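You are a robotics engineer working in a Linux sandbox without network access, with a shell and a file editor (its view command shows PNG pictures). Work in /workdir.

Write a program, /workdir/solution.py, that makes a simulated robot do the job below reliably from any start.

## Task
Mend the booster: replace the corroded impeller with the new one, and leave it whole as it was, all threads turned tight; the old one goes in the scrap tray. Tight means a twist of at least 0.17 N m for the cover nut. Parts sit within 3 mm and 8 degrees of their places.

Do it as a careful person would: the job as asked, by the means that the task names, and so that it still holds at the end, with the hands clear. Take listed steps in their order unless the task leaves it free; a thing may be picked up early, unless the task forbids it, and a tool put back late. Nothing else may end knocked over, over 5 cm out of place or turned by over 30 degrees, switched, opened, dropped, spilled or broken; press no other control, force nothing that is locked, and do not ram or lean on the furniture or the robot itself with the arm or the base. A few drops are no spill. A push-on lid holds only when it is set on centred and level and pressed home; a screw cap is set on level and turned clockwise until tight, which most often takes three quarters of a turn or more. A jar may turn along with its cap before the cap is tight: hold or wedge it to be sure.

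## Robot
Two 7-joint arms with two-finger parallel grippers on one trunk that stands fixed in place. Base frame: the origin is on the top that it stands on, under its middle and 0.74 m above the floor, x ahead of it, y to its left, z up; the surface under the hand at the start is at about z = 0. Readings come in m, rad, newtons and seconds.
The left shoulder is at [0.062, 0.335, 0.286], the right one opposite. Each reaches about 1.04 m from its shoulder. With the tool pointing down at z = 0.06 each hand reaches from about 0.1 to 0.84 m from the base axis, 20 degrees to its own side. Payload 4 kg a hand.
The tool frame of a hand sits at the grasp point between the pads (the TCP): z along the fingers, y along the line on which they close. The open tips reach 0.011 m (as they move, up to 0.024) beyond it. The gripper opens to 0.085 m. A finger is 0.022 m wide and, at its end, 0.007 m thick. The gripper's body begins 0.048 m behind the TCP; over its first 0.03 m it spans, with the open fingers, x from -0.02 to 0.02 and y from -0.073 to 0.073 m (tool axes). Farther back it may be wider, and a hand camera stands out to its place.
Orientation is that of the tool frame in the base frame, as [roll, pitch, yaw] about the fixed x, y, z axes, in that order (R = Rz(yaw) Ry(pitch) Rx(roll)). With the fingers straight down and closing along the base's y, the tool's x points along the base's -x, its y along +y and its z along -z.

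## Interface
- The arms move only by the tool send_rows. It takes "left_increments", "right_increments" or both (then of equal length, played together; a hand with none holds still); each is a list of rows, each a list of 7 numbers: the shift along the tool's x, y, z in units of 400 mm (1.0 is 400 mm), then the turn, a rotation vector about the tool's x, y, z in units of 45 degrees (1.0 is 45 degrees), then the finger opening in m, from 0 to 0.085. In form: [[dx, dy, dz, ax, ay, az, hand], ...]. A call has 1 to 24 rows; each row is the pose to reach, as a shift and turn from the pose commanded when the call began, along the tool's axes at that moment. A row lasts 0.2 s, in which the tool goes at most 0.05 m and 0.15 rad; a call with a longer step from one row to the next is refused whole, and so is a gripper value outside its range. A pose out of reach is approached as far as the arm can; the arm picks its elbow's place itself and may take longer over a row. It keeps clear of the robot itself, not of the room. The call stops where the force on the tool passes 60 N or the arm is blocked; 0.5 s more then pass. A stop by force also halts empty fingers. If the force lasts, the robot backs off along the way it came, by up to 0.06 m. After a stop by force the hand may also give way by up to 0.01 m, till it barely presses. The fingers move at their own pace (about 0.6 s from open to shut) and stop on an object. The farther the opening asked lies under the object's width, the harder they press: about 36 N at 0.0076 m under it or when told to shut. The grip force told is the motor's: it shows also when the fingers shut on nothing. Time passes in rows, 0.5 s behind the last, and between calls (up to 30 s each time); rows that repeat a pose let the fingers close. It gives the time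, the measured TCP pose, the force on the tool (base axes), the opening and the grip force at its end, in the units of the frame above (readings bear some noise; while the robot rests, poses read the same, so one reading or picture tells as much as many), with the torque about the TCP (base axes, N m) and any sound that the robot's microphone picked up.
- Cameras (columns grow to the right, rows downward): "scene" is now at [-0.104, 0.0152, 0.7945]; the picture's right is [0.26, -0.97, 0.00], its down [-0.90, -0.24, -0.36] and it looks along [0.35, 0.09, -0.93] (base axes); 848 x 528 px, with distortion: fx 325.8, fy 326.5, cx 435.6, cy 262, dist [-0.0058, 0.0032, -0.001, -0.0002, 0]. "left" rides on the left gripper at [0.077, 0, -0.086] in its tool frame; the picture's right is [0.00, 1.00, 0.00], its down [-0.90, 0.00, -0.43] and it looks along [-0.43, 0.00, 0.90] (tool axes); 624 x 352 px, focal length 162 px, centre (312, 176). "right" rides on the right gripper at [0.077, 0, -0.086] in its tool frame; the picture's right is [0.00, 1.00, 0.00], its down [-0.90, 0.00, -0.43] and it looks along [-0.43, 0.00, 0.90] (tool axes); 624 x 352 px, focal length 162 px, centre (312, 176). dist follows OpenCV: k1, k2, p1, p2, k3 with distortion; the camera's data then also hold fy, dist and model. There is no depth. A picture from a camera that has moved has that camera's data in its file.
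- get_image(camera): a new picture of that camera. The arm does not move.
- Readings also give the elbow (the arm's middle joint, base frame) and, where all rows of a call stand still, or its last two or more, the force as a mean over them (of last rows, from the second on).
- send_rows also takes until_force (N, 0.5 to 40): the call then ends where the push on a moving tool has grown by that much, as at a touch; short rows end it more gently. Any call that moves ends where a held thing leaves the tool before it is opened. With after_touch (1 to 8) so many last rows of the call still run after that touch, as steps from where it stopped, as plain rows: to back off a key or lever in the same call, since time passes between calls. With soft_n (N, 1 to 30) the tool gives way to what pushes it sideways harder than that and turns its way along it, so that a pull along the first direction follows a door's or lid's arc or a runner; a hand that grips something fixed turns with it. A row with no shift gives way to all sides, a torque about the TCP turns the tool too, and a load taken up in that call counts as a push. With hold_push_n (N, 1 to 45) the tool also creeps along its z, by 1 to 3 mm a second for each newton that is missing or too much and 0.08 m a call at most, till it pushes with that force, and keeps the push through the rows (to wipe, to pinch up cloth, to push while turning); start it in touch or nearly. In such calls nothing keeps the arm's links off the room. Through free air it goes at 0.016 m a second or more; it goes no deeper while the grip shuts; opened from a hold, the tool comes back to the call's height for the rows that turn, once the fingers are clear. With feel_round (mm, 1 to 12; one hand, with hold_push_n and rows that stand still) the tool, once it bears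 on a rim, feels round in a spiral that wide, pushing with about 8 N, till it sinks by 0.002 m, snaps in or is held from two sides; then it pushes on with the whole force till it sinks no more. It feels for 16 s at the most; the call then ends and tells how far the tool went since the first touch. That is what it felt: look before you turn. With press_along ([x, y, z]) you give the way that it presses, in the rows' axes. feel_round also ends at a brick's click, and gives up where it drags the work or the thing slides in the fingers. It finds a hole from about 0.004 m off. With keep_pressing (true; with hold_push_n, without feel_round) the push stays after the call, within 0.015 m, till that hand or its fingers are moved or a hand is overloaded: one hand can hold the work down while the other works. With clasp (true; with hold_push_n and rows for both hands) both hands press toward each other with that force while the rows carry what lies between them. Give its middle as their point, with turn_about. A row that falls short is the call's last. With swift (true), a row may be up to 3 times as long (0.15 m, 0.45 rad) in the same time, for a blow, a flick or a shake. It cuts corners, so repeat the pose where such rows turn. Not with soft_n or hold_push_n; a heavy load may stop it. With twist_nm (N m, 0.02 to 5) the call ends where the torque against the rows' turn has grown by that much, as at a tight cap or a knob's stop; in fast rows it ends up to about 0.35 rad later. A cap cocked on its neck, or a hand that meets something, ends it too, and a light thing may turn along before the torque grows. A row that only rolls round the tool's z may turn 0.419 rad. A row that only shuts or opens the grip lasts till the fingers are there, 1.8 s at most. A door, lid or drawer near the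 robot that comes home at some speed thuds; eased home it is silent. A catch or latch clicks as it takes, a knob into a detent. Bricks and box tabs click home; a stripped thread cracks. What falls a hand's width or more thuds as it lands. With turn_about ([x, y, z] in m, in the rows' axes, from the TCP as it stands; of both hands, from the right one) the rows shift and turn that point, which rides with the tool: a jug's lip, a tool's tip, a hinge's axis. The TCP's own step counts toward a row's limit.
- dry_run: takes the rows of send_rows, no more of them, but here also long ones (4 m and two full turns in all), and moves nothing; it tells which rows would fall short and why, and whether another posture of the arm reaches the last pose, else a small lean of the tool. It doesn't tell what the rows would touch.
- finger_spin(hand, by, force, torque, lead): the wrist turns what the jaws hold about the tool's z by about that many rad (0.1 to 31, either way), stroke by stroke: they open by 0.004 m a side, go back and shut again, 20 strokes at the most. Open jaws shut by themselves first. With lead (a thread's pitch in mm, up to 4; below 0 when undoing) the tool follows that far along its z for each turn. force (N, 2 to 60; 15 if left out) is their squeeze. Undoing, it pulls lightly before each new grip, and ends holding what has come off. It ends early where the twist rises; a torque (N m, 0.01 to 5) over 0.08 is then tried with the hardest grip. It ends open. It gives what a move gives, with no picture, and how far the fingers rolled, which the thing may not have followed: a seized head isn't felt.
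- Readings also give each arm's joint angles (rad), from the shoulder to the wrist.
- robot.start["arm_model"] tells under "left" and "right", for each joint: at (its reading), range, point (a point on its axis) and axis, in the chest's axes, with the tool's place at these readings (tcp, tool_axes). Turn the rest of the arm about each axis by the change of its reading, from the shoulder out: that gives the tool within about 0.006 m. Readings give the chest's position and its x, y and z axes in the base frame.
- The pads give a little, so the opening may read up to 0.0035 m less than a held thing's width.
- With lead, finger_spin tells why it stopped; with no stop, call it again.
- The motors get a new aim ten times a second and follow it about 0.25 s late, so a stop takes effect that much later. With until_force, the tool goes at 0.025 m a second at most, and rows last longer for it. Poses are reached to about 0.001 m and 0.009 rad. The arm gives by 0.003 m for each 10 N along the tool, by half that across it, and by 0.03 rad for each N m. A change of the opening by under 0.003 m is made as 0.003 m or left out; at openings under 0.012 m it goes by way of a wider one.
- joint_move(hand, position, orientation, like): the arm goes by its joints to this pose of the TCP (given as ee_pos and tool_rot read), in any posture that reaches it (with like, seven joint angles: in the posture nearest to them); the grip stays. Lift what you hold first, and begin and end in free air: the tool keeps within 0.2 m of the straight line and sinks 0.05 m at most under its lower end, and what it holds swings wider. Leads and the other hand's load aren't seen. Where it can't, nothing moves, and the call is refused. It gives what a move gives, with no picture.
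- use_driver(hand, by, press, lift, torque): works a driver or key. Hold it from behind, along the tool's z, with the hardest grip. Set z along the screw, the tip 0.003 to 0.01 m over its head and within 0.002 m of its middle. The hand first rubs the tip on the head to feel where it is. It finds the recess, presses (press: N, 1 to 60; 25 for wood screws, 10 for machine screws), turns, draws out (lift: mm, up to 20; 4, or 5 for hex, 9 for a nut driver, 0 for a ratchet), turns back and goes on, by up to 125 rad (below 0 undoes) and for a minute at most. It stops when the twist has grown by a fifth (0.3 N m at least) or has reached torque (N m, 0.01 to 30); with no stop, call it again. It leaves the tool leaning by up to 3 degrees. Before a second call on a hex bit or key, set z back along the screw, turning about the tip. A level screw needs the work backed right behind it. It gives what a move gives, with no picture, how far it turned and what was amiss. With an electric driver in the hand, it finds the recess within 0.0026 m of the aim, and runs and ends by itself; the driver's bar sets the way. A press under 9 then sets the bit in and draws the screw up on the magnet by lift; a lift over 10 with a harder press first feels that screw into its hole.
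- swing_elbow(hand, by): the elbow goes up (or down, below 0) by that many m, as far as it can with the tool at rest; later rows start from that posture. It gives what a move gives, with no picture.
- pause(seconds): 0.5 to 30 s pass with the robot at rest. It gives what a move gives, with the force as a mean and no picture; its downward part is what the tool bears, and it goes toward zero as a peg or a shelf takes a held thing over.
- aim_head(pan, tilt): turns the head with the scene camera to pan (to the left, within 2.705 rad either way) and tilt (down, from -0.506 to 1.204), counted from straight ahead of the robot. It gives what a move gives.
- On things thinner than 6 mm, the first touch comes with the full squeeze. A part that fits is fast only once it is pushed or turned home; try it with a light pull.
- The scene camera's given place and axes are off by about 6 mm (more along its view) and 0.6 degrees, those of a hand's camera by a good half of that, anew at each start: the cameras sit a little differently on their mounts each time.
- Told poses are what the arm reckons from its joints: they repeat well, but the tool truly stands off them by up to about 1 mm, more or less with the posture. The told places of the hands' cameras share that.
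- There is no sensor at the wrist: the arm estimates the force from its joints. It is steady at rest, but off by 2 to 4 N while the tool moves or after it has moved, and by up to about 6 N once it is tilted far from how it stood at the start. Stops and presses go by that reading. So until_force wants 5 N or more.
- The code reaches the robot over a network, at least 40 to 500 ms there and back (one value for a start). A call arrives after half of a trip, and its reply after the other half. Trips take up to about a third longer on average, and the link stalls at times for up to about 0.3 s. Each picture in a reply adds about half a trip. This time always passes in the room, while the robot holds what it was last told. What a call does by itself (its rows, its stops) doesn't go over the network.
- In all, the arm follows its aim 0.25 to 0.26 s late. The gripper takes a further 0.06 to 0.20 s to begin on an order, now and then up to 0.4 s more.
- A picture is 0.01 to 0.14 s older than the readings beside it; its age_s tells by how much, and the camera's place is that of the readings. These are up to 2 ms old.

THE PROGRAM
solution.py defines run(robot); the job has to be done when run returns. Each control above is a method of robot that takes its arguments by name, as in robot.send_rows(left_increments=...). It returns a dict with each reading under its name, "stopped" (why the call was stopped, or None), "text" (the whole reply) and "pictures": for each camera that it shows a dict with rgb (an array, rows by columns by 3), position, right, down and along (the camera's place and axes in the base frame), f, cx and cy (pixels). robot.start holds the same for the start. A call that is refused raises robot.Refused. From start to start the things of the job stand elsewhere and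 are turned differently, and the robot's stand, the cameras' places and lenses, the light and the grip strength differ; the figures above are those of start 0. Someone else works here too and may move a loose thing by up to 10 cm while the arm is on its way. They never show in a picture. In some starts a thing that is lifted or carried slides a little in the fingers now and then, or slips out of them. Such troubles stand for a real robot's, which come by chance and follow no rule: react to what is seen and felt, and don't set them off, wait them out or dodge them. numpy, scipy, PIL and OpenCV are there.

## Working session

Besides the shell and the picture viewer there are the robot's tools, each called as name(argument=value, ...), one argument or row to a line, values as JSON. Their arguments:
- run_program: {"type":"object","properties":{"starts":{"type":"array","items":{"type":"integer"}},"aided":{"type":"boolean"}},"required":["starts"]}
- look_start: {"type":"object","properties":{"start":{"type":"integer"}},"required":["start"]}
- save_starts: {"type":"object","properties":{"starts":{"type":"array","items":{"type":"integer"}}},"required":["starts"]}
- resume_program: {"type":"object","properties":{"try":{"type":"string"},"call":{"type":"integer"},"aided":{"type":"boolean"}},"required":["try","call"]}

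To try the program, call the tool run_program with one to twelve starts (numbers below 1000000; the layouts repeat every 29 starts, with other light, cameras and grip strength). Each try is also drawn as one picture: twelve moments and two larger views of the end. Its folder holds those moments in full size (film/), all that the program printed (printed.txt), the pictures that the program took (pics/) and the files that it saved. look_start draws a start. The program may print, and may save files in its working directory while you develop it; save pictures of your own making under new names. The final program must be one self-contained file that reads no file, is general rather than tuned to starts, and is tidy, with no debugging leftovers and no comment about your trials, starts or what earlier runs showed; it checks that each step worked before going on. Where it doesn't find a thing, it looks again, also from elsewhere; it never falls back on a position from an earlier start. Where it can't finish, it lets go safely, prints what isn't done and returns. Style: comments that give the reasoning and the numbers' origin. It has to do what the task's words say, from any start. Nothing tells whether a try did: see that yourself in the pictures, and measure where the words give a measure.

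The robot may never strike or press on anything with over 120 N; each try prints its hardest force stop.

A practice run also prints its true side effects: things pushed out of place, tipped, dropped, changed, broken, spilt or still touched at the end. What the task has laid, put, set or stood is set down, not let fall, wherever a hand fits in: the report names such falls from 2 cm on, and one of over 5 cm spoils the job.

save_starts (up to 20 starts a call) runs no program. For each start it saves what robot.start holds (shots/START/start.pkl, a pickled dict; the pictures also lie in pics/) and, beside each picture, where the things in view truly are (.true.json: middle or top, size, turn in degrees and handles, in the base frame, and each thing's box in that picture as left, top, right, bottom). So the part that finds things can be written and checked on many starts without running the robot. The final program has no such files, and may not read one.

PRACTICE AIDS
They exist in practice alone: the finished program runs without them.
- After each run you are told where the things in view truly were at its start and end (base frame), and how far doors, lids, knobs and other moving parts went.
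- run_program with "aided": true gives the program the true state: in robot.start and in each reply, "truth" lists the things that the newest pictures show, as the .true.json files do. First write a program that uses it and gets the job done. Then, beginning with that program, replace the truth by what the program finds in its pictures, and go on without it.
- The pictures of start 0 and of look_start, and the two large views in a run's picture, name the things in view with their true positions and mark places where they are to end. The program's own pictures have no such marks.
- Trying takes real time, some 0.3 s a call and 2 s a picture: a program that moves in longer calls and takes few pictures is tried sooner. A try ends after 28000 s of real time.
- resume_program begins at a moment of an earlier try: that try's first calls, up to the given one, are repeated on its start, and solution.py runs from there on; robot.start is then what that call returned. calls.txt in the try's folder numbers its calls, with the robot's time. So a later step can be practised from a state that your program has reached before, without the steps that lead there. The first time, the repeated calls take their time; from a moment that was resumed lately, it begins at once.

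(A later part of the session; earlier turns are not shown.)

```bash
cd /workdir; sed -n 1,380p src/d_job.py
```

```text
# ---------------------------------------------------------------- the job

def slant(part, pose):
    """The lean at which a part that is taken at this pose will be upright."""
    x, _, z = part.axis @ pose.axes
    return np.arctan2(x, -z)


def grasp_pose(part, heading, lean=0.0, by_disc=False):
    """Where the tool takes a part, by its handle or else across its disc."""
    def overhang(angle):
        # The fingertips end 5.3 mm past the pads' spot and are 22 mm wide; 2.5 mm is spare.
        return 0.0053 * np.cos(angle) + 0.011 * abs(np.sin(angle)) + 0.0025

    kind, pose = part.kind, Pose(part.centre, heading, lean)
    spot = part.on_axis(kind.ledge / 2 if by_disc else
                        max(kind.hold, kind.ledge + overhang(slant(part, pose))))
    spot[2] = max(spot[2], part.base + overhang(lean))
    return replace(pose, point=spot - PAD_SPOT * pose.axes[:, 2])


class Job:
    """The steps of the job. Each starts with an empty hand and may be tried again."""

    def __init__(self, robot):
        self.robot = robot
        self.arms = [Arm(robot, side) for side in ('left', 'right')]
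        self.worker = self.arm = self.bench = None
        self.nuts = [Part(f'{which} nut', NUT) for which in ('first', 'second', 'third')]
        self.cover = Part('cover', COVER)
        self.old = Part('corroded impeller', OLD_IMPELLER)
        self.new = Part('new impeller', NEW_IMPELLER)
        self.tray = Part('scrap tray', TRAY)
        self.parts = [*self.nuts, self.cover, self.old, self.new, self.tray]
        self.seats = {}     # for each part of the pump, a copy as it sits in its place
        self.strays = set()
        self.bad_spots = []

    # -------- finding the pump and getting to know the bench

    def views_of_room(self):
        """The start's pictures, then more from the head and the hands for as long as asked."""
        for picture in self.robot.start['pictures'].values():
            yield View(picture)
        for pan in (0.0, 0.9, -0.9):
            self.robot.aim_head(pan=pan, tilt=1.1)
            yield View(self.robot.get_image(camera='scene')['pictures']['scene'])
        for arm in self.arms:
            for bearing in (1.0, 0.2, -0.6):
                point = at_height(arm.shoulder + 0.42 * toward(arm.sign * bearing), 0.42)
                arm.follow(arm.line(arm.pose, Pose(point, arm.neutral(point))))
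                yield arm.look()
            arm.park()

    def find_pump(self):
        """Find the pump, give it to the nearer arm, and see it again from straight above."""
        for arm in self.arms:
            arm.park()
        for view in self.views_of_room():
            score, axis, _ = spot_pump(view, 0.3 * toward(0), 0.9)
            if score < 0.6:
                continue
            self.worker = self.arm = arm = min(self.arms, key=lambda a: apart(a.shoulder, axis))
            arm.follow(arm.line(arm.pose, Pose(at_height(axis, OVERVIEW), arm.neutral(axis))))
            view = arm.look()
            score, axis, yaw = spot_pump(view, axis, 0.08)
            if score > 0.6:
                return view, axis, yaw
        raise Trouble('the pump is nowhere in sight')

    def survey(self):
        """Measure the pump, calibrate the hand camera, map the bench, find the loose things."""
        overview, axis, yaw = self.find_pump()
        arm, views = self.arm, []
        for winding in np.linspace(TWIST, -TWIST, 4):
            # At this height the fingertips pass 15 mm over the cover's knob.
            arm.follow(arm.line(arm.pose, Pose(at_height(axis, 0.22), arm.neutral(axis) + winding)))
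            views.append(arm.look())
        arm.follow(arm.line(arm.pose, arm.pose.at_height(OVERVIEW)))
        self.axis, yaw, arm.mount, misfit = calibrate(views, axis, yaw)
        if misfit > 0.5:
            raise Trouble('the nuts could not be measured')
        overview.set_mount(arm.mount)

        def blue_toward(bearing):
            ends = [at_height(self.axis, 0.14) + 0.072 * toward(bearing + s) for s in (-0.35, 0.35)]
            return sum(view.sample(view.colours['blue'], np.array(ends)).sum() for view in views)

        # The pipes point away from one of the studs.
        self.pipes = max(yaw + TURN / 2 + np.arange(3) * TURN / 3, key=blue_toward)
        self.bench = Bench(self.axis, self.pipes, [a.shoulder for a in self.arms], self.parts)
        # The cover's first ear is the one opposite the camera at the most natural heading.
        yaw = arm.unwound(yaw + TURN / 2, self.axis, TURN / 3) + TURN / 2
        for nut, stud in zip(self.nuts, circle(STUD_CIRCLE, 3, yaw)):
            self.note_seat(nut, self.axis + stud, NUT_SEAT, 0.0)
        self.note_seat(self.cover, self.axis, COVER_SEAT, yaw)
        self.note_seat(self.old, self.axis, IMPELLER_SEAT, self.pipes)
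        self.seats[self.new] = replace(self.old, kind=NEW_IMPELLER)

        views.append(overview)
        for pose in self.lookouts(self.axis, 0.17):
            arm.follow(arm.line(arm.pose, pose))
            views.append(arm.look())
        self.bench.carve(views)
        for part in (self.tray, self.new):
            cells = self.search_cells(part, FLOORS[:1])
            part.centre = best_spot(cells, [self.patches(view, part, cells) for view in views])
            if part.centre is None and not self.search(part):
                raise Trouble(f'the {part.name} is nowhere in sight')
            self.bench.carve([], [part])

    def note_seat(self, part, point, base, yaw):
        part.centre, part.yaw = at_height(point, base + part.kind.height / 2), yaw
        self.seats[part] = replace(part)

    def seated(self, part):
        return part in self.seats and np.array_equal(part.centre, self.seats[part].centre)

    def lookouts(self, centre, radius):
        """High poses round a point that the arm reaches well clear of the head's post."""
        points = at_height(centre, OVERVIEW) + circle(radius, 6 if radius else 1)
        poses = [Pose(point, self.arm.neutral(point)) for point in points]
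        poses = [pose for pose in poses if self.arm.reaches(pose, 0.01) and pose.point[0] > 0.1
                 and apart(pose.point, self.arm.shoulder) > 0.12]
        return sorted(poses, key=lambda pose: pose.heading)

    def look_at(self, point, distance, winding=0.0, ahead=0.0, lean=0.0):
        """A picture with the point about this far beyond the TCP, or None if out of reach."""
        poses, costs = [], []
        for more, tip, turn in product((0, 0.07, 0.15), (0, 0.25, -0.25, 0.5), (0, 0.5, -0.5)):
            pose = Pose(point, self.arm.neutral(point) + winding + turn, lean + tip)
            poses.append(pose.moved(-pose.axes @ (ahead, 0, distance + more)))
            costs.append(0.15 * more + 0.05 * abs(tip) + 0.01 * abs(turn))
        pose = self.choose(poses, costs, self.arm.opening, ample=0.05)
        if pose is None:
            return None
        self.travel(pose)
        return self.arm.look()

    # -------- finding loose parts

    def alike(self, part):
        others = self.bench.known([part])
        return [other for other in others if other.kind.colour == part.kind.colour]

    def behind_pump(self, view, points):
        low = points[..., 2] < COVER_SEAT - 0.04
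        return low & view.in_line(points, self.axis, 0.068, (0.03, 0.08, 0.13, 0.176))

    def search_cells(self, part, floors):
        return np.array([grid(at_height(self.axis, floor + part.kind.height / 2), SURVEYED, 0.004)
                         for floor in floors])

    def patches(self, view, part, cells):
        """Where in these level grids a view may show the part, other known things left out."""
        visible = view.sample(view.open, cells) * ~self.behind_pump(view, cells)
        visible[cells[..., 0] < -0.12] = 0     # the bench ends just behind the robot
        for other in self.alike(part):
            ends = other.centre[2] + np.array([-0.5, 0.5]) * other.kind.height
            visible[view.in_line(cells, other.centre, other.kind.radius + 0.002, ends)] = 0
        return np.array([patch_scores(view, part.kind, *level) for level in zip(cells, visible)])

    def fell_back(self, part):
        """Whether the cover or an impeller that was lost over its seat has dropped into it."""
        likely = part.kind is not NUT and apart(part.centre, self.axis) < 0.01
        if not likely or self.arm is not self.worker or self.arm.bad_grasps:
            return False
        self.hover_over_seat(part)
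        view, seat = self.arm.look(), self.seats[part]
        if part is self.cover:
            # The studs fill its holes there, so it is known by hiding the impeller.
            plate = seat.on_axis(COVER.ledge) + circle(0.025)
            back = view.sample(view.colours['blue'], plate).mean() > 0.9
        else:
            back = measure(view, seat, 0.003) is not None
        if back:
            part.centre, part.yaw, part.tip = seat.centre, seat.yaw, seat.tip
        return back

    def search(self, part):
        """Look for a part from above, round where it was last, then ever farther out.

        Returns whether it was found. The part itself matches by 0.6 to 1.3 in a plain view,
        its picture on a leaflet by 0.45 at most; a poor match counts if there is no better.
        """
        last = self.axis if part.centre is None else part.centre
        cells = self.search_cells(part, FLOORS[:1] if part is self.tray else FLOORS)
        scores, misses, best, found = [], [], 0.3, None
        self.arm.set_fingers(WIDE)
        for pose in (self.lookouts(last, 0) + self.lookouts(last, 0.1)
                     + self.lookouts(self.axis, 0.2) + self.lookouts(self.axis, 0.4)):
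            if best > 0.55 or not self.arm.can_follow(self.route(pose, WIDE)):
                continue
            self.travel(pose)
            view = self.arm.look()
            self.bench.carve([view])
            scores.append(self.patches(view, part, cells))
            spot = best_spot(cells, scores, misses) if len(scores) > 2 else None
            if spot is not None:
                guess = Part(part.name, part.kind, spot)
                guess, match = (guess, 1.0) if part is self.tray else self.study(part, guess)
                if match > best:
                    best, found = match, guess
                misses.append(spot)
        if found:
            part.centre, part.tip = found.centre, found.tip
            part.yaw += fold(found.yaw - part.yaw, part.kind.period)
        return bool(found)

    def study(self, part, guess):
        """See a spot aslant from all round, to tell just how the part lies, if it is there."""
        views = [self.look_at(guess.centre, 0.1, winding, ahead=-0.02, lean=-0.25)
                 for winding in np.linspace(2.1, -2.1, 4)]
        views = [view for view in views if view and not self.behind_pump(view, guess.centre)]
        hidden = [(other.rims(), []) for other in self.alike(part)]
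        if part is self.cover:
            # The open pump is as blue as the cover, but for its chamber.
            solids = [cylinder(at_height(centre, 0) + circle(radius), 0, top)
                      for centre, radius, top in self.bench.pump]
            hidden.append((solids, [at_height(self.axis, COVER_SEAT) + circle(0.036)]))
        return fit_lie(views, guess, hidden) if len(views) > 1 else (guess, 0.0)

    def spot_again(self, part, view):
        """Update a part's place from one close view. Somebody may have moved it by 0.1 m."""
        cells = grid(part.centre, 0.13 + 1.2 * part.kind.radius, 0.002)[None]
        scores = self.patches(view, part, cells)
        best = peak(scores - apart(cells, part.centre))
        if scores[best] < 0.45:
            return False
        # The score is flat on top, so take the middle of its plateau.
        plateau = (scores > 0.9 * scores[best]) & (apart(cells, cells[best]) < part.kind.body)
        part.centre = cells[plateau].mean(axis=0)
        return True

    # -------- carrying

    def route(self, goal, opening):
        """Up, across with the tool upright, and down, no higher than it takes to keep 2 cm off."""
        arm, start = self.arm, self.arm.pose
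        lowest = max(start.point[2], goal.point[2])
        for z in np.arange(lowest, max(lowest, OVERVIEW) + 0.05, 0.02):
            # Upright ends give the same corner twice; the arm cuts corners unless it dwells.
            corners = arm.way_up(start, z) + arm.way_up(goal, z)[::-1]
            across = arm.through(*corners)
            if (self.bench.clearance(across, opening, arm.hold).min() > 0.02
                    and all(arm.reaches(pose) for pose in across[1:])):
                break
        return arm.through(start, *corners, goal)

    def travel(self, goal, opening=None):
        if opening is not None:
            self.arm.opening = opening
        self.arm.follow(self.route(goal, self.arm.opening))

    def choose(self, poses, costs, opening, but=(), ample=0.025):
        """The cheapest of these poses, counting tight room as a cost, that the arm can take.

        The map errs on the safe side and the fingers come down by touch, so at a high
        cost they alone may try where it shows no room.
        """
        arm = self.arm
        usable = [k for k, pose in enumerate(poses)
                  if abs(arm.winding(pose)) <= TWIST and arm.reaches(pose)]
        gaps = self.bench.clearance([poses[k] for k in usable], opening, but=but) if usable else []
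        ranked = sorted((costs[k] - min(gap.min(), ample) + 0.05 * (gap.min() < 0.002), k)
                        for k, gap in zip(usable, gaps) if gap[FINGERS:].min() > 0.002)
        for _, k in ranked[:25]:
            above = poses[k].moved(UP * HOVER)
            if arm.can_follow(self.route(above, opening) + arm.line(above, poses[k])):
                return poses[k]
        return None

    def plan_grasp(self, part, leans=LEANS):
        """The pose at which to take a part and the width to expect, or None for no way.

        The hand leans where it has to, as near the arm's own foot, or to share the turn
        that a tipped part needs between taking it and setting it down.
        """
        arm, kind, poses, costs = self.arm, part.kind, [], []
        by_disc = kind.ledge and 2 * kind.body < WIDE - PLAY and part.axis[2] < 0.6
        width = 2 * kind.body if by_disc else kind.width
        if kind is COVER and part not in self.strays:
            # With one ear opposite the camera all three holes show past the fingers.
            headings = part.yaw + TURN / 2 + np.arange(3) * TURN / 3
        else:
            headings = np.arctan2(part.axis[1], part.axis[0]) + np.arange(24) * TURN / 24
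        for lean, sign, heading in product(leans, (1, -1), headings):
            pose = grasp_pose(part, arm.unwound(heading, part.centre), sign * lean, by_disc)
            askew, left = abs(part.axis @ pose.axes[:, 1]), slant(part, pose)
            if kind is not NUT and (askew > 0.35 or abs(left) > 0.7 and not by_disc):
                continue
            cost = 0.002 * abs(arm.winding(pose)) + 0.01 * (not arm.reaches(pose, 0.012))
            cost += 0.012 * (lean > 0) + 0.025 * (lean ** 2 + left ** 2 * (part is not self.old))
            cost += 0.1 * askew + 0.015 * (kind is COVER and heading != headings[0])
            cost += 0.05 * sum(np.linalg.norm(bad.point - pose.point) < 0.02
                               and abs(bad.axes[:, 1] @ pose.axes[:, 1]) > 0.9
                               for bad in arm.bad_grasps)
            if self.in_tray(part):      # fingers that close along its wall do not drag it
                cost += abs((part.centre - self.tray.centre) @ pose.axes[:, 1])
            poses.append(pose)
            costs.append(cost)
        but = [part, self.tray] if self.in_tray(part) else [part]
        grasp = self.choose(poses, costs, width + PLAY + 0.006, but)
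        return grasp and (grasp, width)

    def in_tray(self, part):
        return apart(part.centre, self.tray.centre) < TRAY.body

    def scrapped(self, part):
        """Whether this is the corroded impeller and down in the tray, if only in a corner."""
        inside = apart(part.centre, self.tray.centre) < 0.045 and part.base < 0.012
        return part is self.old and inside

    def pick(self, part, leans=LEANS):
        """Take an upright part from the bench, looking at it again from just above."""
        for _ in range(4):
            plan, planned = self.plan_grasp(part, leans), replace(part)
            if not plan:
                raise Astray(part, 'lies where the hand cannot get at it')
            grasp, width = plan
            self.travel(grasp.moved(UP * HOVER), width + PLAY + 0.01)
            view = self.arm.look()
            seen = self.spot_again(part, view) and measure(view, part, 0.005)
            if seen:
                part.centre, part.yaw = seen.centre, seen.yaw
            turned = part.yaw - planned.yaw if part.kind is COVER else 0.0
            if apart(part.centre, planned.centre) > 0.012 or abs(turned) > 0.15:
                continue
            if not seen:
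                break
            return self.grip(part, grasp_pose(part, grasp.heading + turned, grasp.lean), width)
        raise Astray(part, 'does not stand where it was seen')

    def retrieve(self, part):
        """Find a stray part and move it till it stands upright where the working arm can take it.

        One new grip turns it by up to 1.9 rad, so one that lies upside down may need two. The
        other arm fetches what the working arm cannot see, reach, or grip in three tries.
        """
        for _ in range(6):
            for arm in sorted(self.arms, key=lambda a: (len(a.bad_grasps) // 3, a != self.worker)):
                self.use(arm)
                found = self.fell_back(part) or self.search(part)
                if found and (part is self.tray or self.scrapped(part)):
                    return self.strays.remove(part)
                plan = found and self.plan_grasp(part)
                if plan:
                    break
            else:
                raise Lost(f'the {part.name} is lost or out of reach')
            if arm is self.worker and self.stands_well(part):
                self.bad_spots.append(part.centre)
                part.centre, part.tip = at_height(part.centre, part.kind.height / 2), np.zeros(3)
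                return self.strays.remove(part)
            stud = self.stud_under(part)
            if stud is not None:
                # A nut that drops onto a stud takes the thread again, and must not be pulled.
                part.centre, part.tip = at_height(stud, part.centre[2]), np.zeros(3)
                self.unscrew(part)
                continue
            grasp, width = plan
            self.travel(grasp.moved(UP * HOVER), width + PLAY + 0.006)
            self.grip(part, grasp, width)
            if part is self.old and arm is self.worker and self.tray not in self.strays:
                self.lay_in_tray()
                return self.strays.remove(part)
            self.put_aside()
        raise Trouble(f'the {part.name} will not stand upright')

    def stands_well(self, part):
        """Upright on the bench, and not at a spot that has been given its chance already."""
        return (part.axis[2] > 0.98 and part.base < 0.003 and not self.in_tray(part)
                and all(apart(part.centre, spot) > 0.01 for spot in self.bad_spots))

    def stud_under(self, part):
        """The place of the stud on which this part stands about upright, if any."""
        studs = [self.seats[nut].centre for nut in self.nuts] if part.axis[2] > 0.9 else []
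        return next((stud for stud in studs if apart(stud, part.centre) < 0.004), None)

    def use(self, arm):
```

```bash
cd /workdir; sed -n 381,744p src/d_job.py
```

```text
        if arm is not self.arm:
            self.arm.park()
            self.arm = arm

    def grip(self, part, grasp, width):
        """Come down on a part, shut the fingers, and note how it sits in them."""
        arm = self.arm
        arm.bad_grasps.append(grasp)
        arm.settle(grasp.at_height(arm.pose.point[2]))
        if arm.touch_down(grasp.point[2], force=10):
            if arm.pose.point[2] > grasp.point[2] + 0.004:
                raise Astray(part, 'is not clear for the fingers')
            arm.shift_up(0.003)
        arm.set_fingers(SHUT)
        if abs(arm.width - width) > 0.007:
            raise Astray(part, 'is not between the fingers')
        for each in self.arms:
            each.bad_grasps.clear()
        # The pads have centred it on the closing line.
        across = arm.axes[:, 1]
        centre = part.centre - across * (across @ (part.centre - arm.pose.point))
        self.take(part, replace(part, centre=centre), slant(part, grasp))

    def take(self, part, seen, lean=0.0):
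        pose = self.arm.pose
        self.arm.hold = Hold(part, self.arm.axes.T @ (seen.centre - pose.point),
                             seen.yaw - pose.heading, lean)

    def see_in_hand(self, shift, turn):
        """The part in the hand as a picture shows it, unless it is further off than this."""
        view = self.arm.look()
        expected = self.arm.hold.carried(self.arm.pose)
        seen = measure(view, expected, 0.004)
        if (not seen or apart(seen.centre, expected.centre) > shift
                or expected.kind is not NUT and abs(seen.yaw - expected.yaw) > turn):
            raise Trouble(f'the {expected.name} slid in the fingers')
        return seen

    def check_hold(self):
        """One picture cannot tell a slide down from one aside, so either calls for a new grip."""
        self.see_in_hand(0.0013, 0.05)

    def release(self):
        """Let go of a part that rests on something, and rise clear of it."""
        arm, hold = self.arm, self.arm.hold
        now, arm.hold = hold.carried(arm.pose), None
        hold.part.centre, hold.part.yaw, hold.part.tip = now.centre, now.yaw, np.zeros(3)
        arm.set_fingers(arm.width + PLAY)
        arm.shift_up(HOVER)

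    def set_down(self, spots, costs, but=()):
        """Lower the part by touch at the best of these spots and let go. Returns whether it did.

        The hand leans to bring the part as near upright as it can. One that is still
        tipped, but past its balance, rolls upright as it is let go.
        """
        arm, hold = self.arm, self.arm.hold
        poses, totals = [], []
        for lean in {np.clip(hold.lean, -lean, lean) for lean in LEANS}:
            rise = UP * hold.resting(lean)
            for (spot, cost), winding in product(zip(spots, costs), np.linspace(-2.1, 2.1, 7)):
                poses.append(hold.pose_for(spot + rise, arm.neutral(spot) + winding, lean))
                totals.append(cost + 0.002 * abs(winding - arm.winding(arm.pose) / 2)
                              + 0.1 * abs(lean - hold.lean))
        pose = self.choose(poses, totals, arm.width + PLAY, [hold.part, *but])
        if pose is None:
            return False
        self.travel(pose.moved(UP * 0.04))
        touched = arm.touch_down(pose.point[2] - 0.01, force=6)
        # A part that has slid hangs up to some 8 mm lower than it is thought to.
        if touched and arm.pose.point[2] < pose.point[2] + 0.012:
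            self.release()
            hold.part.centre[2] = spots[0][2] + hold.part.kind.height / 2
            return True
        arm.shift_up(0.04)
        return False

    def put_aside(self):
        """Stand the part in the hand on bare bench near the pump, with room to take it again."""
        bench, hold = self.bench, self.arm.hold
        cells = bench.cells[::2, ::2]
        room = bench.room_round([hold.part])[::2, ::2] - hold.part.kind.radius
        # Ahead of the pump is best: what falls on the way then rolls away from the bench's edge.
        costs = 0.06 * apart(cells, self.axis + 0.1 * toward(0)) - 0.5 * np.minimum(room, 0.04)
        usable = (room > 0.01) & (cells[..., 0] > 0.08) & (apart(cells, self.axis) > 0.16)
        for arm in (self.arm, self.worker):
            usable &= (apart(cells, arm.shoulder) > 0.285) & (apart(cells, arm.shoulder) < 0.62)
        for spot in self.bad_spots:
            costs += 0.02 * (apart(cells, spot) < 0.03)
        for _ in range(4):
            best = np.argsort(costs[usable])[:150]
            if self.set_down(cells[usable][best], costs[usable][best]):
                return
            usable &= apart(cells, self.arm.pose.point) > 0.06
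        raise Trouble(f'there is no room to put the {hold.part.name} down')

    def bring(self, part, heading=None):
        """Carry a part from the bench to just above its seat, turned to fit it."""
        arm, seat = self.arm, self.seats[part]
        self.pick(part)
        if abs(arm.hold.lean) > 0.01:
            self.put_aside()
            self.pick(part, leans=[0.0])
        self.take(part, self.see_in_hand(0.004, np.inf))
        if heading is None:
            # The cover goes back the way round that it was, if the wrist allows.
            heading = arm.unwound(seat.yaw - arm.hold.yaw, self.axis)
            if part is not self.cover or abs(heading - arm.neutral(self.axis)) > 1.8:
                heading = arm.unwound(heading, self.axis, part.kind.period)
        self.travel(arm.hold.pose_for(seat.centre + UP * 0.05, heading))
        self.check_hold()
        return heading

    # -------- the nuts

    def stroke(self, nut):
        """The widest range of headings through which the hand can turn a nut on its stud."""
        headings = self.arm.neutral(nut.centre) + np.linspace(-2.25, 2.25, 46)
        gaps = self.bench.clearance([grasp_pose(nut, heading) for heading in headings],
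                                    NUT.width + PLAY, but=self.parts, pump=False).min(axis=1)
        runs, count = ndimage.label(gaps > 0.008)
        if count == 0:
            raise Trouble(f'there is no room to turn the {nut.name}')
        free = headings[runs == np.argmax(np.bincount(runs)[1:]) + 1]
        return free[0], free[-1]

    def comes_free(self):
        """Pull 4 mm. A loose nut comes along; one on its thread holds the hand with some 12 N."""
        arm, before = self.arm, self.arm.pose.point[2]
        arm.shift_up(0.004)
        if arm.pose.point[2] - before > 0.001 and arm.force[2] > -6:
            return True
        arm.shift_up(-0.004)
        return False

    def unscrew(self, nut):
        """Turn a nut off its stud, with a light pull before each new grip, and put it aside."""
        arm, (first, last) = self.arm, self.stroke(nut)
        grasp = grasp_pose(nut, first)
        self.travel(grasp.moved(UP * 0.035), NUT.width + PLAY)
        arm.settle(grasp.moved(UP * 0.02))
        if arm.touch_down(grasp.point[2], force=10):
            raise Trouble(f'the fingers met something above the {nut.name}')
        arm.settle(grasp)
        for _ in np.arange(0, 1.5 * THREAD_TURNS * TURN, last - first):
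            arm.roll(first - last, SHUT, PITCH)
            if arm.empty:
                raise Astray(nut, 'is gone from its stud')
            if self.comes_free():
                self.take(nut, replace(nut, centre=nut.centre + arm.pose.point - grasp.point))
                return self.put_aside()
            arm.roll(last - first, NUT.width + PLAY)
        raise Trouble(f'the {nut.name} does not come off')

    def take_off(self, nut):
        if self.seated(nut):
            self.unscrew(nut)

    def start_nut(self, nut, first, last):
        """Stand a nut on its stud and turn it till the thread holds it."""
        arm, seat = self.arm, self.seats[nut]
        self.bring(nut, last)
        start = seat.centre + UP * THREAD_TURNS * PITCH
        for shift in [np.zeros(3), *circle(0.002, 3)]:
            pose = arm.hold.pose_for(start + shift, last)
            arm.settle(pose.moved(UP * 0.008))
            if not arm.touch_down(pose.point[2] - 0.004, force=6):
                continue
            arm.shift_up(-0.0015)   # presses with about 5 N
            arm.roll(last - first, SHUT, PITCH)
            arm.shift_up(0.0015)
            if not self.comes_free():
                arm.hold, nut.centre = None, seat.centre
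                return
            arm.shift_up(0.008)
        raise Trouble(f'the {nut.name} does not take the thread')

    def is_tight(self):
        """Twist the nut a little and open the fingers, to see what twist the wrist sheds.

        The reading's offset drops out of that, which leaves it true to about 0.03 N m; the
        job asks for 0.17. How much the pads pass on before they slip depends on how they
        meet the nut's twelve lobes, so the steps cover more than one lobe.
        """
        for _ in range(10):
            self.arm.roll(0.07, SHUT, PITCH)
            twist = self.arm.twist
            self.arm.set_fingers(NUT.width + PLAY)
            if twist - self.arm.twist > 0.24:
                return True
        return False

    def screw_on(self, nut):
        """Start a nut, run it down stroke by stroke, and prove that it is tight."""
        arm, seat = self.arm, self.seats[nut]
        first, last = self.stroke(seat)
        if self.seated(nut):
            turns = THREAD_TURNS
            self.travel(grasp_pose(seat, last).moved(UP * 0.035), NUT.width + PLAY)
        else:
            self.start_nut(nut, first, last)
            turns = (last - first) / TURN

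        arm.roll(arm.pose.heading - last, NUT.width + PLAY)
        arm.settle(grasp_pose(seat, last).moved(UP * max(THREAD_TURNS - turns, 0) * PITCH))
        while turns < 2 * THREAD_TURNS:
            # The reading scatters by some 0.15 N m, so a lower stop would end free strokes.
            stopped = arm.roll(last - first, SHUT, PITCH, twist_nm=0.35)
            turns += (last - arm.pose.heading) / TURN
            if stopped or turns > THREAD_TURNS + 0.3:
                arm.roll(arm.pose.heading - (first + last) / 2 - 0.3, NUT.width + PLAY)
                if self.is_tight():
                    arm.shift_up(0.035)
                    if turns > THREAD_TURNS - 1.5:
                        return
                    self.unscrew(nut)
                    raise Astray(nut, 'jammed before it was down')
            arm.roll(arm.pose.heading - last, NUT.width + PLAY)
        raise Trouble(f'the {nut.name} does not get tight')

    # -------- the cover and the impellers

    def hover_over_seat(self, part):
        """Go to just above a part's seat, turned square to it. Returns the heading."""
        seat = self.seats[part]
        heading = self.arm.unwound(seat.yaw + TURN / 2, self.axis, part.kind.period)
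        self.travel(grasp_pose(seat, heading).moved(UP * 0.035), part.kind.width + PLAY)
        return heading

    def draw_off(self, part, heading):
        """Grip a part in its seat and lift it slowly off the studs or the shaft."""
        self.grip(part, grasp_pose(part, heading), part.kind.width)
        self.arm.shift_up(0.03, step=0.005)

    def lift_cover(self):
        if self.seated(self.cover):
            self.draw_off(self.cover, self.hover_over_seat(self.cover))
            self.put_aside()

    def lay_in_tray(self):
        """The tray is loose too, so see it again before the impeller goes into it."""
        for _ in range(3):
            # From this far, and this far ahead, it shows whole above the fingers and their load.
            before, view = self.tray.centre, self.look_at(self.tray.centre, 0.2, ahead=0.03)
            if not view or not self.spot_again(self.tray, view):
                raise Astray(self.tray, 'is not where it was')
            if apart(self.tray.centre, before) < 0.03:
                floor = at_height(self.tray.centre, TRAY_FLOOR)
                if self.set_down([floor], [0.0], but=[self.tray]):
                    return
        raise Trouble('the corroded impeller could not be laid in the tray')

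    def scrap_old(self):
        """Draw the corroded impeller off the shaft, lay it in the tray, and see that it is in."""
        arm, old = self.arm, self.old
        if self.seated(old):
            heading = self.hover_over_seat(old)
            seen = measure(arm.look(), old, 0.003)
            if not seen:
                raise Trouble('the corroded impeller is not to be seen in the pump')
            # Its bore shows how the shaft stands. Square to the pump is the finer measure.
            if abs(seen.yaw - old.yaw) > 0.06:
                self.seats[self.new].yaw = seen.yaw
            self.draw_off(old, heading)
            self.lay_in_tray()
        elif not self.scrapped(old):
            self.pick(old)
            self.lay_in_tray()
        view = self.look_at(old.centre, 0.1) or arm.look()
        if not self.spot_again(old, view):
            raise Astray(old, 'is not to be seen in the tray')
        # A ring round it is half red or more in the tray, and a third red at most beside it.
        if view.sample(view.colours['red'], old.centre + circle(0.036)).mean() < 0.4:
            raise Astray(self.tray, 'is not round the corroded impeller')

    def fit(self, part):
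        """Lower the new impeller onto the shaft, or the cover onto the studs.

        Both go in from about 1.2 mm and 2 degrees off. If they miss they stop 12 mm or
        more too high, and the hand tries a little turned or to one side.
        """
        arm, seat = self.arm, self.seats[part]
        heading = self.bring(part)
        twist = 0.03 if part is self.cover else 0.06
        tries = [(np.zeros(3), turn) for turn in (0, twist, -twist)]
        tries += [(shift, 0) for shift in circle(0.0015, 6)]
        for shift, turn in tries:
            pose = arm.hold.pose_for(seat.centre + shift, heading + turn)
            arm.settle(pose.moved(UP * 0.021))
            arm.touch_down(pose.point[2] - 0.004, force=8)
            if arm.pose.point[2] < pose.point[2] + 0.003:
                self.release()
                part.centre = seat.centre
                return
            arm.shift_up(0.006)
            self.check_hold()
        raise Trouble(f'the {part.name} does not go home')

    # -------- the whole

    def back_off(self):
        """After a mishap: get the hand empty and free, without letting anything fall."""
        arm = self.arm
        if self.bench is None:
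            return
        if arm.hold:
            # It may be the arm's posture that is in the way.
            try:
                self.put_aside()
            except Astray:
                raise
            except Trouble:
                arm.park()
                self.put_aside()
        else:
            arm.set_fingers(max(arm.opening, arm.width + PLAY))
            arm.park()

    def steps(self):
        yield 'find the pump, the new impeller and the tray', self.survey
        for nut in self.nuts:
            yield f'take the {nut.name} off', partial(self.take_off, nut)
        yield 'take the cover off', self.lift_cover
        yield 'lay the corroded impeller in the tray', self.scrap_old
        for part in (self.new, self.cover):
            yield f'fit the {part.name}', partial(self.fit, part)
        for nut in self.nuts:
            yield f'screw the {nut.name} tight', partial(self.screw_on, nut)

    def attempt(self, step):
        """Try a step till it works. Returns None, or the last trouble if it never does."""
        troubles = []
        while len(troubles) < 20 and sum(isinstance(each, Lost) for each in troubles) < 2:
            try:
                if troubles:
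                    self.back_off()
                for part in reversed(self.parts):
                    if part in self.strays:
                        self.retrieve(part)
                self.use(self.worker)
                return step()
            except (Trouble, self.robot.Refused) as trouble:
                troubles.append(trouble)
                if isinstance(trouble, Astray):
                    self.strays.add(trouble.part)
                if self.arm and self.arm.hold:
                    self.strays.add(self.arm.hold.part)
        return troubles[-1]


def run(robot):
    job = Job(robot)
    steps = list(job.steps())
    for number, (_, step) in enumerate(steps):
        trouble = job.attempt(step)
        if trouble:
            print(f'Stopped, as {trouble}. Not done:', '; '.join(n for n, _ in steps[number:]))
            with suppress(Trouble, robot.Refused):
                job.back_off()
            break
    else:
        print('The booster is mended.')
    if job.arm:
        job.arm.park()
```

```bash
cd /workdir; ls runs | tail -15; ls runs/031_start122 runs/031_start122/film | head -40; grep -v "^ *$" runs/031_start122/log.txt | tail -30 | cut -c1-220; cat dev/harness.py
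```

```text
029_start99
030_start98
031_start116
031_start117
031_start118
031_start119
031_start120
031_start121
031_start122
031_start123
031_start124
031_start125
031_start126
031_start137
032_start120
runs/031_start122:
calls.txt
film
film.png
lie.pkl
log.txt
pics
printed.txt
solution.py
truths.pkl

runs/031_start122/film:
00_0s.png
01_28s.png
02_69s.png
03_96s.png
04_125s.png
05_179s.png
06_226s.png
07_314s.png
08_394s.png
09_486s.png
10_668s.png
11_718s.png
 356  664.0   go l 1 [0.3922 0.4344 0.4255] h0.293 F [-1.3, 1.2, 1.7] Tz -0.01 w 0.0851 0.1 q7 0.014 el 0.7049  Q [-0.32, 0.09, -0.02, 1.39, 0.0, 1.67, 0.01]
 358  668.1   go l 17 [0.19   0.0184 0.3406] h-1.185 F [-1.7, 0.0, 0.9] Tz 0.03 w 0.0851 0.0 q7 -0.079 el 0.7042  Q [0.48, 0.12, -0.77, 1.66, 0.08, 1.4, -0.08]
 360  668.1   pic left
 362  672.0   go l 7 [ 0.1404 -0.0688  0.3396] h-1.377 F [-1.4, 0.9, 0.7] Tz -0.01 w 0.0851 0.0 q7 -0.236 el 0.6861  Q [0.78, 0.33, -0.83, 1.47, 0.25, 1.45, -0.24]
 364  672.0   pic left
 366  676.1   go l 8 [0.1406 0.1054 0.3398] h-1.251 F [-1.4, 0.4, 2.3] Tz 0.02 w 0.0851 0.1 q7 0.257 el 0.6973  Q [0.39, -0.21, -0.64, 1.89, -0.13, 1.42, 0.26]
 368  676.1   pic left
 368  676.1   > study <corroded impeller [0.19   0.0185 0.0157] 361.3 axis [ 0.63  0.21 -0.74]> <corroded impeller [0.1878 0.0198 0.0115] 0.0>
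 370  682.8    go l 21 [0.1997 0.0361 0.2612] h0.913 F [-2.1, -0.1, 1.0] Tz 0.07 w 0.0851 0.1 q7 -2.217 el 0.7001  Q [0.34, 0.19, -0.91, 1.89, 0.16, 1.15, -2.22]
 372  682.8    pic left
 374  687.8    go l 15 [0.2063 0.0098 0.2622] h-0.494 F [-0.8, 1.3, 0.0] Tz 0.0 w 0.0851 0.0 q7 -1.065 el 0.679  Q [0.23, 0.38, -1.22, 1.81, 0.38, 1.22, -1.06]
 376  687.8    pic left
 378  692.9    go l 16 [ 0.1616 -0.0574  0.2476] h-1.890 F [-0.9, 1.6, 2.1] Tz -0.03 w 0.0851 0.1 q7 -0.157 el 0.5892  Q [0.73, 0.78, -1.29, 1.5, 0.71, 1.67, -0.16]
 380  692.9    pic left
 382  698.0    go l 16 [0.1681 0.0229 0.2614] h2.992 F [-2.5, -0.1, 0.7] Tz -0.01 w 0.0851 0.0 q7 0.965 el 0.537  Q [0.29, 0.94, -1.93, 1.88, 0.86, 1.66, 0.96]
 384  698.0    pic left
 384  698.0    fit_lie 3 (<corroded impeller [0.1902 0.0172 0.0157] 101.4 axis [ 0.64  0.18 -0.74]>,0.805) base 0.0000 TRUE d=[ 0.2 -2.8 -0.3] yaw 24.0 tilt 139 3.8s
 384  698.0   < study (<corroded impeller [0.1902 0.0172 0.0157] 101.4 axis [ 0.64  0.18 -0.74]>,0.805) 
 384  698.0  < search True 
 384  698.0  > plan_grasp <corroded impeller [0.1902 0.0172 0.0157] 371.4 axis [ 0.64  0.18 -0.74]>
 384  698.0  !! retrieve Lost the corroded impeller is lost or out of reach
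 384  698.0 > back_off
 385  703.9  go l 1 [0.1682 0.0229 0.2615] h2.994 F [-2.6, -0.1, 0.7] Tz -0.01 w 0.0851 0.2 q7 0.963 el 0.538  Q [0.29, 0.94, -1.93, 1.88, 0.86, 1.66, 0.96]
 385  703.9  > park
 386  708.7   go l 21 [0.3491 0.2451 0.425 ] h-1.168 F [-0.9, 0.1, 0.5] Tz -0.02 w 0.0851 0.0 q7 0.391 el 0.6772  Q [-0.99, 0.39, -1.82, 1.48, 0.38, 1.75, 0.39]
 387  711.5   go l 11 [0.3928 0.4349 0.4257] h0.295 F [-1.9, 0.4, -0.9] Tz 0.15 w 0.0851 0.1 q7 -0.34 el 0.6871  Q [-1.31, 0.32, -1.41, 1.36, 0.32, 1.72, -0.34]
 388  715.8   go l 0 [0.393  0.4342 0.4257] h0.293 F [-2.2, 1.2, 0.9] Tz -0.07 w 0.0851 0.0 q7 0.009 el 0.705 {'jm': 1} Q [-0.33, 0.09, -0.03, 1.39, 0.0, 1.67, 0.01]
 388  715.8 > park
 389  717.0  go l 3 [0.3921 0.4356 0.4257] h0.293 F [-0.7, 1.3, 1.6] Tz 0.02 w 0.0851 0.0 q7 0.023 el 0.705  Q [-0.34, 0.08, -0.02, 1.39, -0.01, 1.66, 0.02]
 390  717.8  go l 0 [0.3927 0.4346 0.4259] h0.293 F [-1.6, 0.1, 1.7] Tz -0.1 w 0.0851 0.0 q7 0.014 el 0.7048 {'jm': 1} Q [-0.33, 0.09, -0.02, 1.39, 0.0, 1.67, 0.01]



# ======================= DEV HARNESS
import pickle as _pk, traceback as _tb, time as _time
_INJECT=__INJECT__
_ST={'truth':None,'clock':0,'n':0,'pics':[],'depth':0,'job':None,'path':0,'lie':[]}
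np.set_printoptions(precision=4,suppress=True,linewidth=200)
def _log(*a):
    with open('log.txt','a') as f: f.write('%4d %6.1f '%(_ST['n'],_ST['clock'])+' '*_ST['depth']+' '.join(str(x) for x in a)+'\n')
def _fmt(x):
    if isinstance(x,Part): return '<%s %s %.1f%s>'%(x.name,None if x.centre is None else np.round(x.centre,4),np.degrees(x.yaw),' axis %s'%np.round(x.axis,2) if x.tip.any() else '')
    if isinstance(x,Pose): return '(%s h%.2f l%.2f)'%(np.round(x.point,3),x.heading,x.lean)
    if isinstance(x,(float,np.floating)): return '%.3f'%x
    if isinstance(x,(list,View,set)): return '..'
    if isinstance(x,Arm): return x.side
    if isinstance(x,np.ndarray) and x.size>6: return '..'
    if isinstance(x,tuple): return '('+','.join(_fmt(y) for y in x)+')'
    return str(x)
_NAMES={'cover':'pump cover'}
def _true(part):
    n='cover nut' if part.kind is NUT else _NAMES.get(part.name,part.name)
    T=[t for t in (_ST['truth'] or []) if t['name']==n and 'centre' in t]
    if not T or part.centre is None: return 'no truth'
    t=min(T,key=lambda t:np.linalg.norm(np.array(t['centre'])-part.centre));c=np.array(t['centre'])
    if part.kind is COVER: c=c+0.0107*toward(np.radians(t['yaw']+90))
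    return 'TRUE d=%s yaw %s tilt %s'%(np.round((part.centre-c)*1e3,1),t['yaw'],t.get('tilt'))
def _wrap(cls,name,after=None):
    f=getattr(cls,name)
    def g(self,*a,**k):
        if cls is Job: _ST['job']=self
        _log('>',name,*[_fmt(x) for x in a]);_ST['depth']+=1
        try: r=f(self,*a,**k)
        except (Trouble,_ST['Refused']) as e:
            if not getattr(e,'_seen',0):
                e._seen=1;_log('!!',name,type(e).__name__,e);print(_ST['n'],str(e)[4:],end='; ')
            raise
        finally: _ST['depth']-=1
        if r is not None or after: _log('<',name,_fmt(r),after(self,*a) if after else '')
        return r
    setattr(cls,name,g)
for _n in 'survey search pick grip check_hold see_in_hand put_aside set_down unscrew start_nut is_tight screw_on lift_cover scrap_old lay_in_tray fit back_off plan_grasp stroke comes_free retrieve final_check fell_back'.split():
    if hasattr(Job,_n): _wrap(Job,_n)
_wrap(Job,'spot_again',lambda s,p,v:_fmt(p)+_true(p))
_wrap(Job,'study')
_ch=Job.check_hold
def _ch2(self):
    _ch(self);_ST['checked']=self.arm.hold
Job.check_hold=_ch2
_wrap(Arm,'park')
_m=measure
def measure(view,part,reach):
    t0=part.centre+UP*part.kind.height/2
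    top,yaw,c=FITS[part.kind](view,t0,reach);r=_m(view,part,reach)
    _log('measure',part.name,'c=%.2f'%c,'d',np.round((top-t0)[:2]*1e3,2),'dyaw %.1f'%np.degrees(fold(yaw-part.yaw,part.kind.period)),_fmt(r),_true(r or part));return r
_fl=fit_lie
def fit_lie(views,part,hidden):
    def pk(p): return dict(name=p.name,centre=p.centre.copy(),yaw=p.yaw,tip=p.tip.copy())
    _ST['lie'].append(dict(n=_ST['n'],part=pk(part),others=[],hidden=hidden,calls=[v._n for v in views],widths=[v._w for v in views],mount=_ST['job'].arm.mount,axis=_ST['job'].axis,truth=_ST['truth']))
    t=_time.process_time();r=_fl(views,part,hidden);_log('fit_lie',len(views),_fmt(r),'base %.4f'%r[0].base,_true(r[0]),'%.1fs'%(_time.process_time()-t));return r
_lk=Arm.look
def _look(self):
    v=_lk(self);v._n=_ST['n'];v._w=self.width;return v
Arm.look=_look
_c=calibrate
def calibrate(*a):
    r=_c(*a);_log('calibrate',r);return r
class _Proxy:
    def __init__(s,r):
        s._r=r;s.start=r.start;s.Refused=r.Refused
        s.rng=np.random.default_rng(int(abs(r.start['pictures']['scene']['position'][0])*1e7)+_INJECT.get('seed',0));s.hold=None;s.left=None;s.done={}
    def inject(s,k,side):
        job=_ST['job'];hold=job and job.arm and job.arm.hold
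        if not hold: s.hold=None;return
        if s.hold is not hold.part:
            s.hold=hold.part;key='nut' if hold.part.kind is NUT else hold.part.name.split()[0]
            s.left=s.rng.uniform(*_INJECT.get('span',(0.05,0.2))) if s.rng.random()<_INJECT.get(key,0) and s.done.get(hold.part.name,0)<_INJECT.get('max',1) else None
        if s.left is None or len(k)>1: return
        if _INJECT.get('late') and _ST.get('checked') is not hold: return
        rows=np.array(k[side+'_increments']);path=np.cumsum(np.linalg.norm(np.diff(np.vstack([np.zeros(3),rows[:,:3]*0.4]),axis=0),axis=1))
        if path[-1]<s.left+_INJECT.get('tail',0.02): s.left-=path[-1];return
        i=int(np.searchsorted(path,s.left));rows=rows[:i+3].copy();rows[i:,6]=min(job.arm.width+0.02,0.085);s.left=None
        s.done[hold.part.name]=s.done.get(hold.part.name,0)+1
        s._r.send_rows(**{side+'_increments':rows.tolist()});_log('INJECT',hold.part.name);print('INJ',end=' ')
        k[side+'_increments']=[[0,0,0,0,0,0,0.0]]
    def __getattr__(s,name):
        f=getattr(s._r,name)
        def g(**k):
            _ST['n']+=1
            if name=='send_rows':
                side=[x for x in k if x.endswith('increments')][0].split('_')[0]
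                if _INJECT: s.inject(k,side)
            try: r=f(**k)
            except s.Refused as e:
                _log('REFUSED',name,str(e)[:300]);raise
            if name=='get_image':
                _ST['truth']=r.get('truth');_log('pic',k['camera'])
                _ST['pics'].append((_ST['n'],r.get('truth')))
            elif name=='dry_run':
                if 'fall short' in r['text']: _log('dry',r['text'][:200].replace('\n',' '))
            elif name in('send_rows','joint_move'):
                if name=='joint_move': side=k['hand'];k={side+'_increments':[],'jm':1}
                _ST['clock']=r['clock'];t=r['text']
                extra=[l[:220] for l in t.split('\n') if not l.startswith(('left','right','chest','head','clock')) and l.strip()]
                rot=Rotation.from_euler('xyz',r[side+'_tool_rot']).as_matrix()
                _log('go',side[0],len(k[side+'_increments']),np.array(r[side+'_ee_pos']),'h%.3f'%np.arctan2(rot[0,1],-rot[1,1]),'F',r[side+'_contact_force'],'Tz',r[side+'_wrist_torque'][2],'w',r[side+'_grip_width'],r[side+'_grasp_force'],'q7',r[side+'_joint angles'][6],'el',r[side+'_elbow'][2],{a:b for a,b in k.items() if not a.endswith('increments')} or '',*extra,'Q',np.round(r[side+'_joint angles'],2).tolist())
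            return r
        return g
_run=run
def run(robot):
    _ST['Refused']=robot.Refused
    try: _run(_Proxy(robot))
    except Exception:
        _log(_tb.format_exc());print(_tb.format_exc()[-600:])
    _pk.dump(_ST['pics'],open('truths.pkl','wb'));_pk.dump(_ST['lie'],open('lie.pkl','wb'));print('clock',_ST['clock'])
```

```bash
cd /workdir; ls runs/032_start120; cat runs/032_start120/printed.txt | head; cat runs/032_start120/calls.txt | tail -3; python3 -c "
from PIL import Image
a=Image.open('runs/031_start122/film/11_718s.png');b=Image.open('runs/031_start137/film/'+sorted(__import__('os').listdir('runs/031_start137/film'))[-1]);print(a.size)
im=Image.new('RGB',(a.width*2,a.height));im.paste(a,(0,0));im.paste(b,(a.width,0));im.save('v/a.png')"
```

```text
calls.txt
film
film.png
printed.txt
solution.py
205 519.3 s joint_move
206 520.9 s send_rows
207 523.8 s pause
(640, 400)
```

View /workdir/v/a.png

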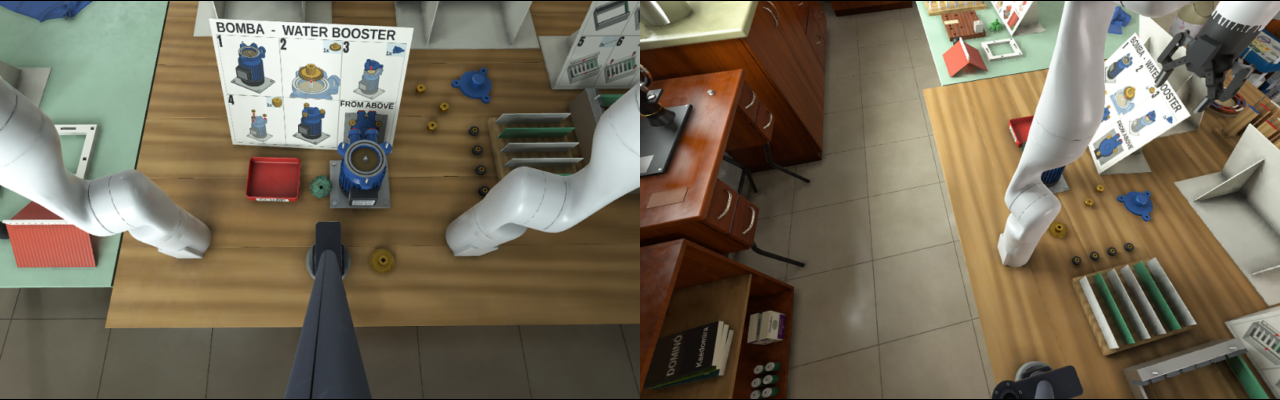

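```bash
cd /workdir; ls -la runs/032_start120 runs/031_start120 runs/030_start98| head -50; wc -l runs/032_start120/solution.py runs/031_start120/solution.py; head -5 runs/032_start120/calls.txt; tail -3 runs/031_start120/calls.txt; cat runs/031_start120/printed.txt; ls -la solution.py dev/sol.py
```

```text
runs/030_start98:
total 1776
drwxr-xr-x   3 agent agent    4096 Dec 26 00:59 .
drwxr-xr-x 118 agent agent    4096 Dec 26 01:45 ..
-rw-r--r--   1 agent agent    4327 Jan  1  1970 calls.txt
drwxr-xr-x   2 agent agent    4096 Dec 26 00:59 film
-rw-r--r--   1 agent agent 1791695 Jan  1  1970 film.png
-rw-r--r--   1 agent agent       0 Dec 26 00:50 printed.txt
-rw-r--r--   1 agent agent      43 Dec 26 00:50 solution.py

runs/031_start120:
total 2020
drwxr-xr-x   4 agent agent    4096 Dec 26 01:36 .
drwxr-xr-x 118 agent agent    4096 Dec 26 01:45 ..
-rw-r--r--   1 agent agent    9515 Jan  1  1970 calls.txt
drwxr-xr-x   2 agent agent    4096 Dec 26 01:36 film
-rw-r--r--   1 agent agent 1803340 Jan  1  1970 film.png
-rw-r--r--   1 agent agent    1683 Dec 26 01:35 lie.pkl
-rw-r--r--   1 agent agent   73579 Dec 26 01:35 log.txt
drwxr-xr-x   2 agent agent    4096 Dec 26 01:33 pics
-rw-r--r--   1 agent agent      87 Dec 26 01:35 printed.txt
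-rw-r--r--   1 agent agent   83842 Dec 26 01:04 solution.py
-rw-r--r--   1 agent agent   61276 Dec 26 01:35 truths.pkl

runs/032_start120:
total 1744
drwxr-xr-x   3 agent agent    4096 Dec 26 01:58 .
drwxr-xr-x 118 agent agent    4096 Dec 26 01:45 ..
-rw-r--r--   1 agent agent    4341 Jan  1  1970 calls.txt
drwxr-xr-x   2 agent agent    4096 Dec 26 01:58 film
-rw-r--r--   1 agent agent 1761112 Jan  1  1970 film.png
-rw-r--r--   1 agent agent       0 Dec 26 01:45 printed.txt
-rw-r--r--   1 agent agent      43 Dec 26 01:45 solution.py
    2 runs/032_start120/solution.py
 1690 runs/031_start120/solution.py
 1692 total
1 5.0 s send_rows
2 7.3 s send_rows
3 9.3 s joint_move
4 14.4 s send_rows
5 16.7 s send_rows
445 1089.6 s send_rows
446 1094.8 s send_rows
447 1098.0 s joint_move
INJ 201 corroded impeller slipped out of the hand; The booster is mended.
clock 1098.0
-rw-r--r-- 1 agent agent 77110 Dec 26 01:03 dev/sol.py
-rw-r--r-- 1 agent agent 83842 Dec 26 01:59 solution.py
```

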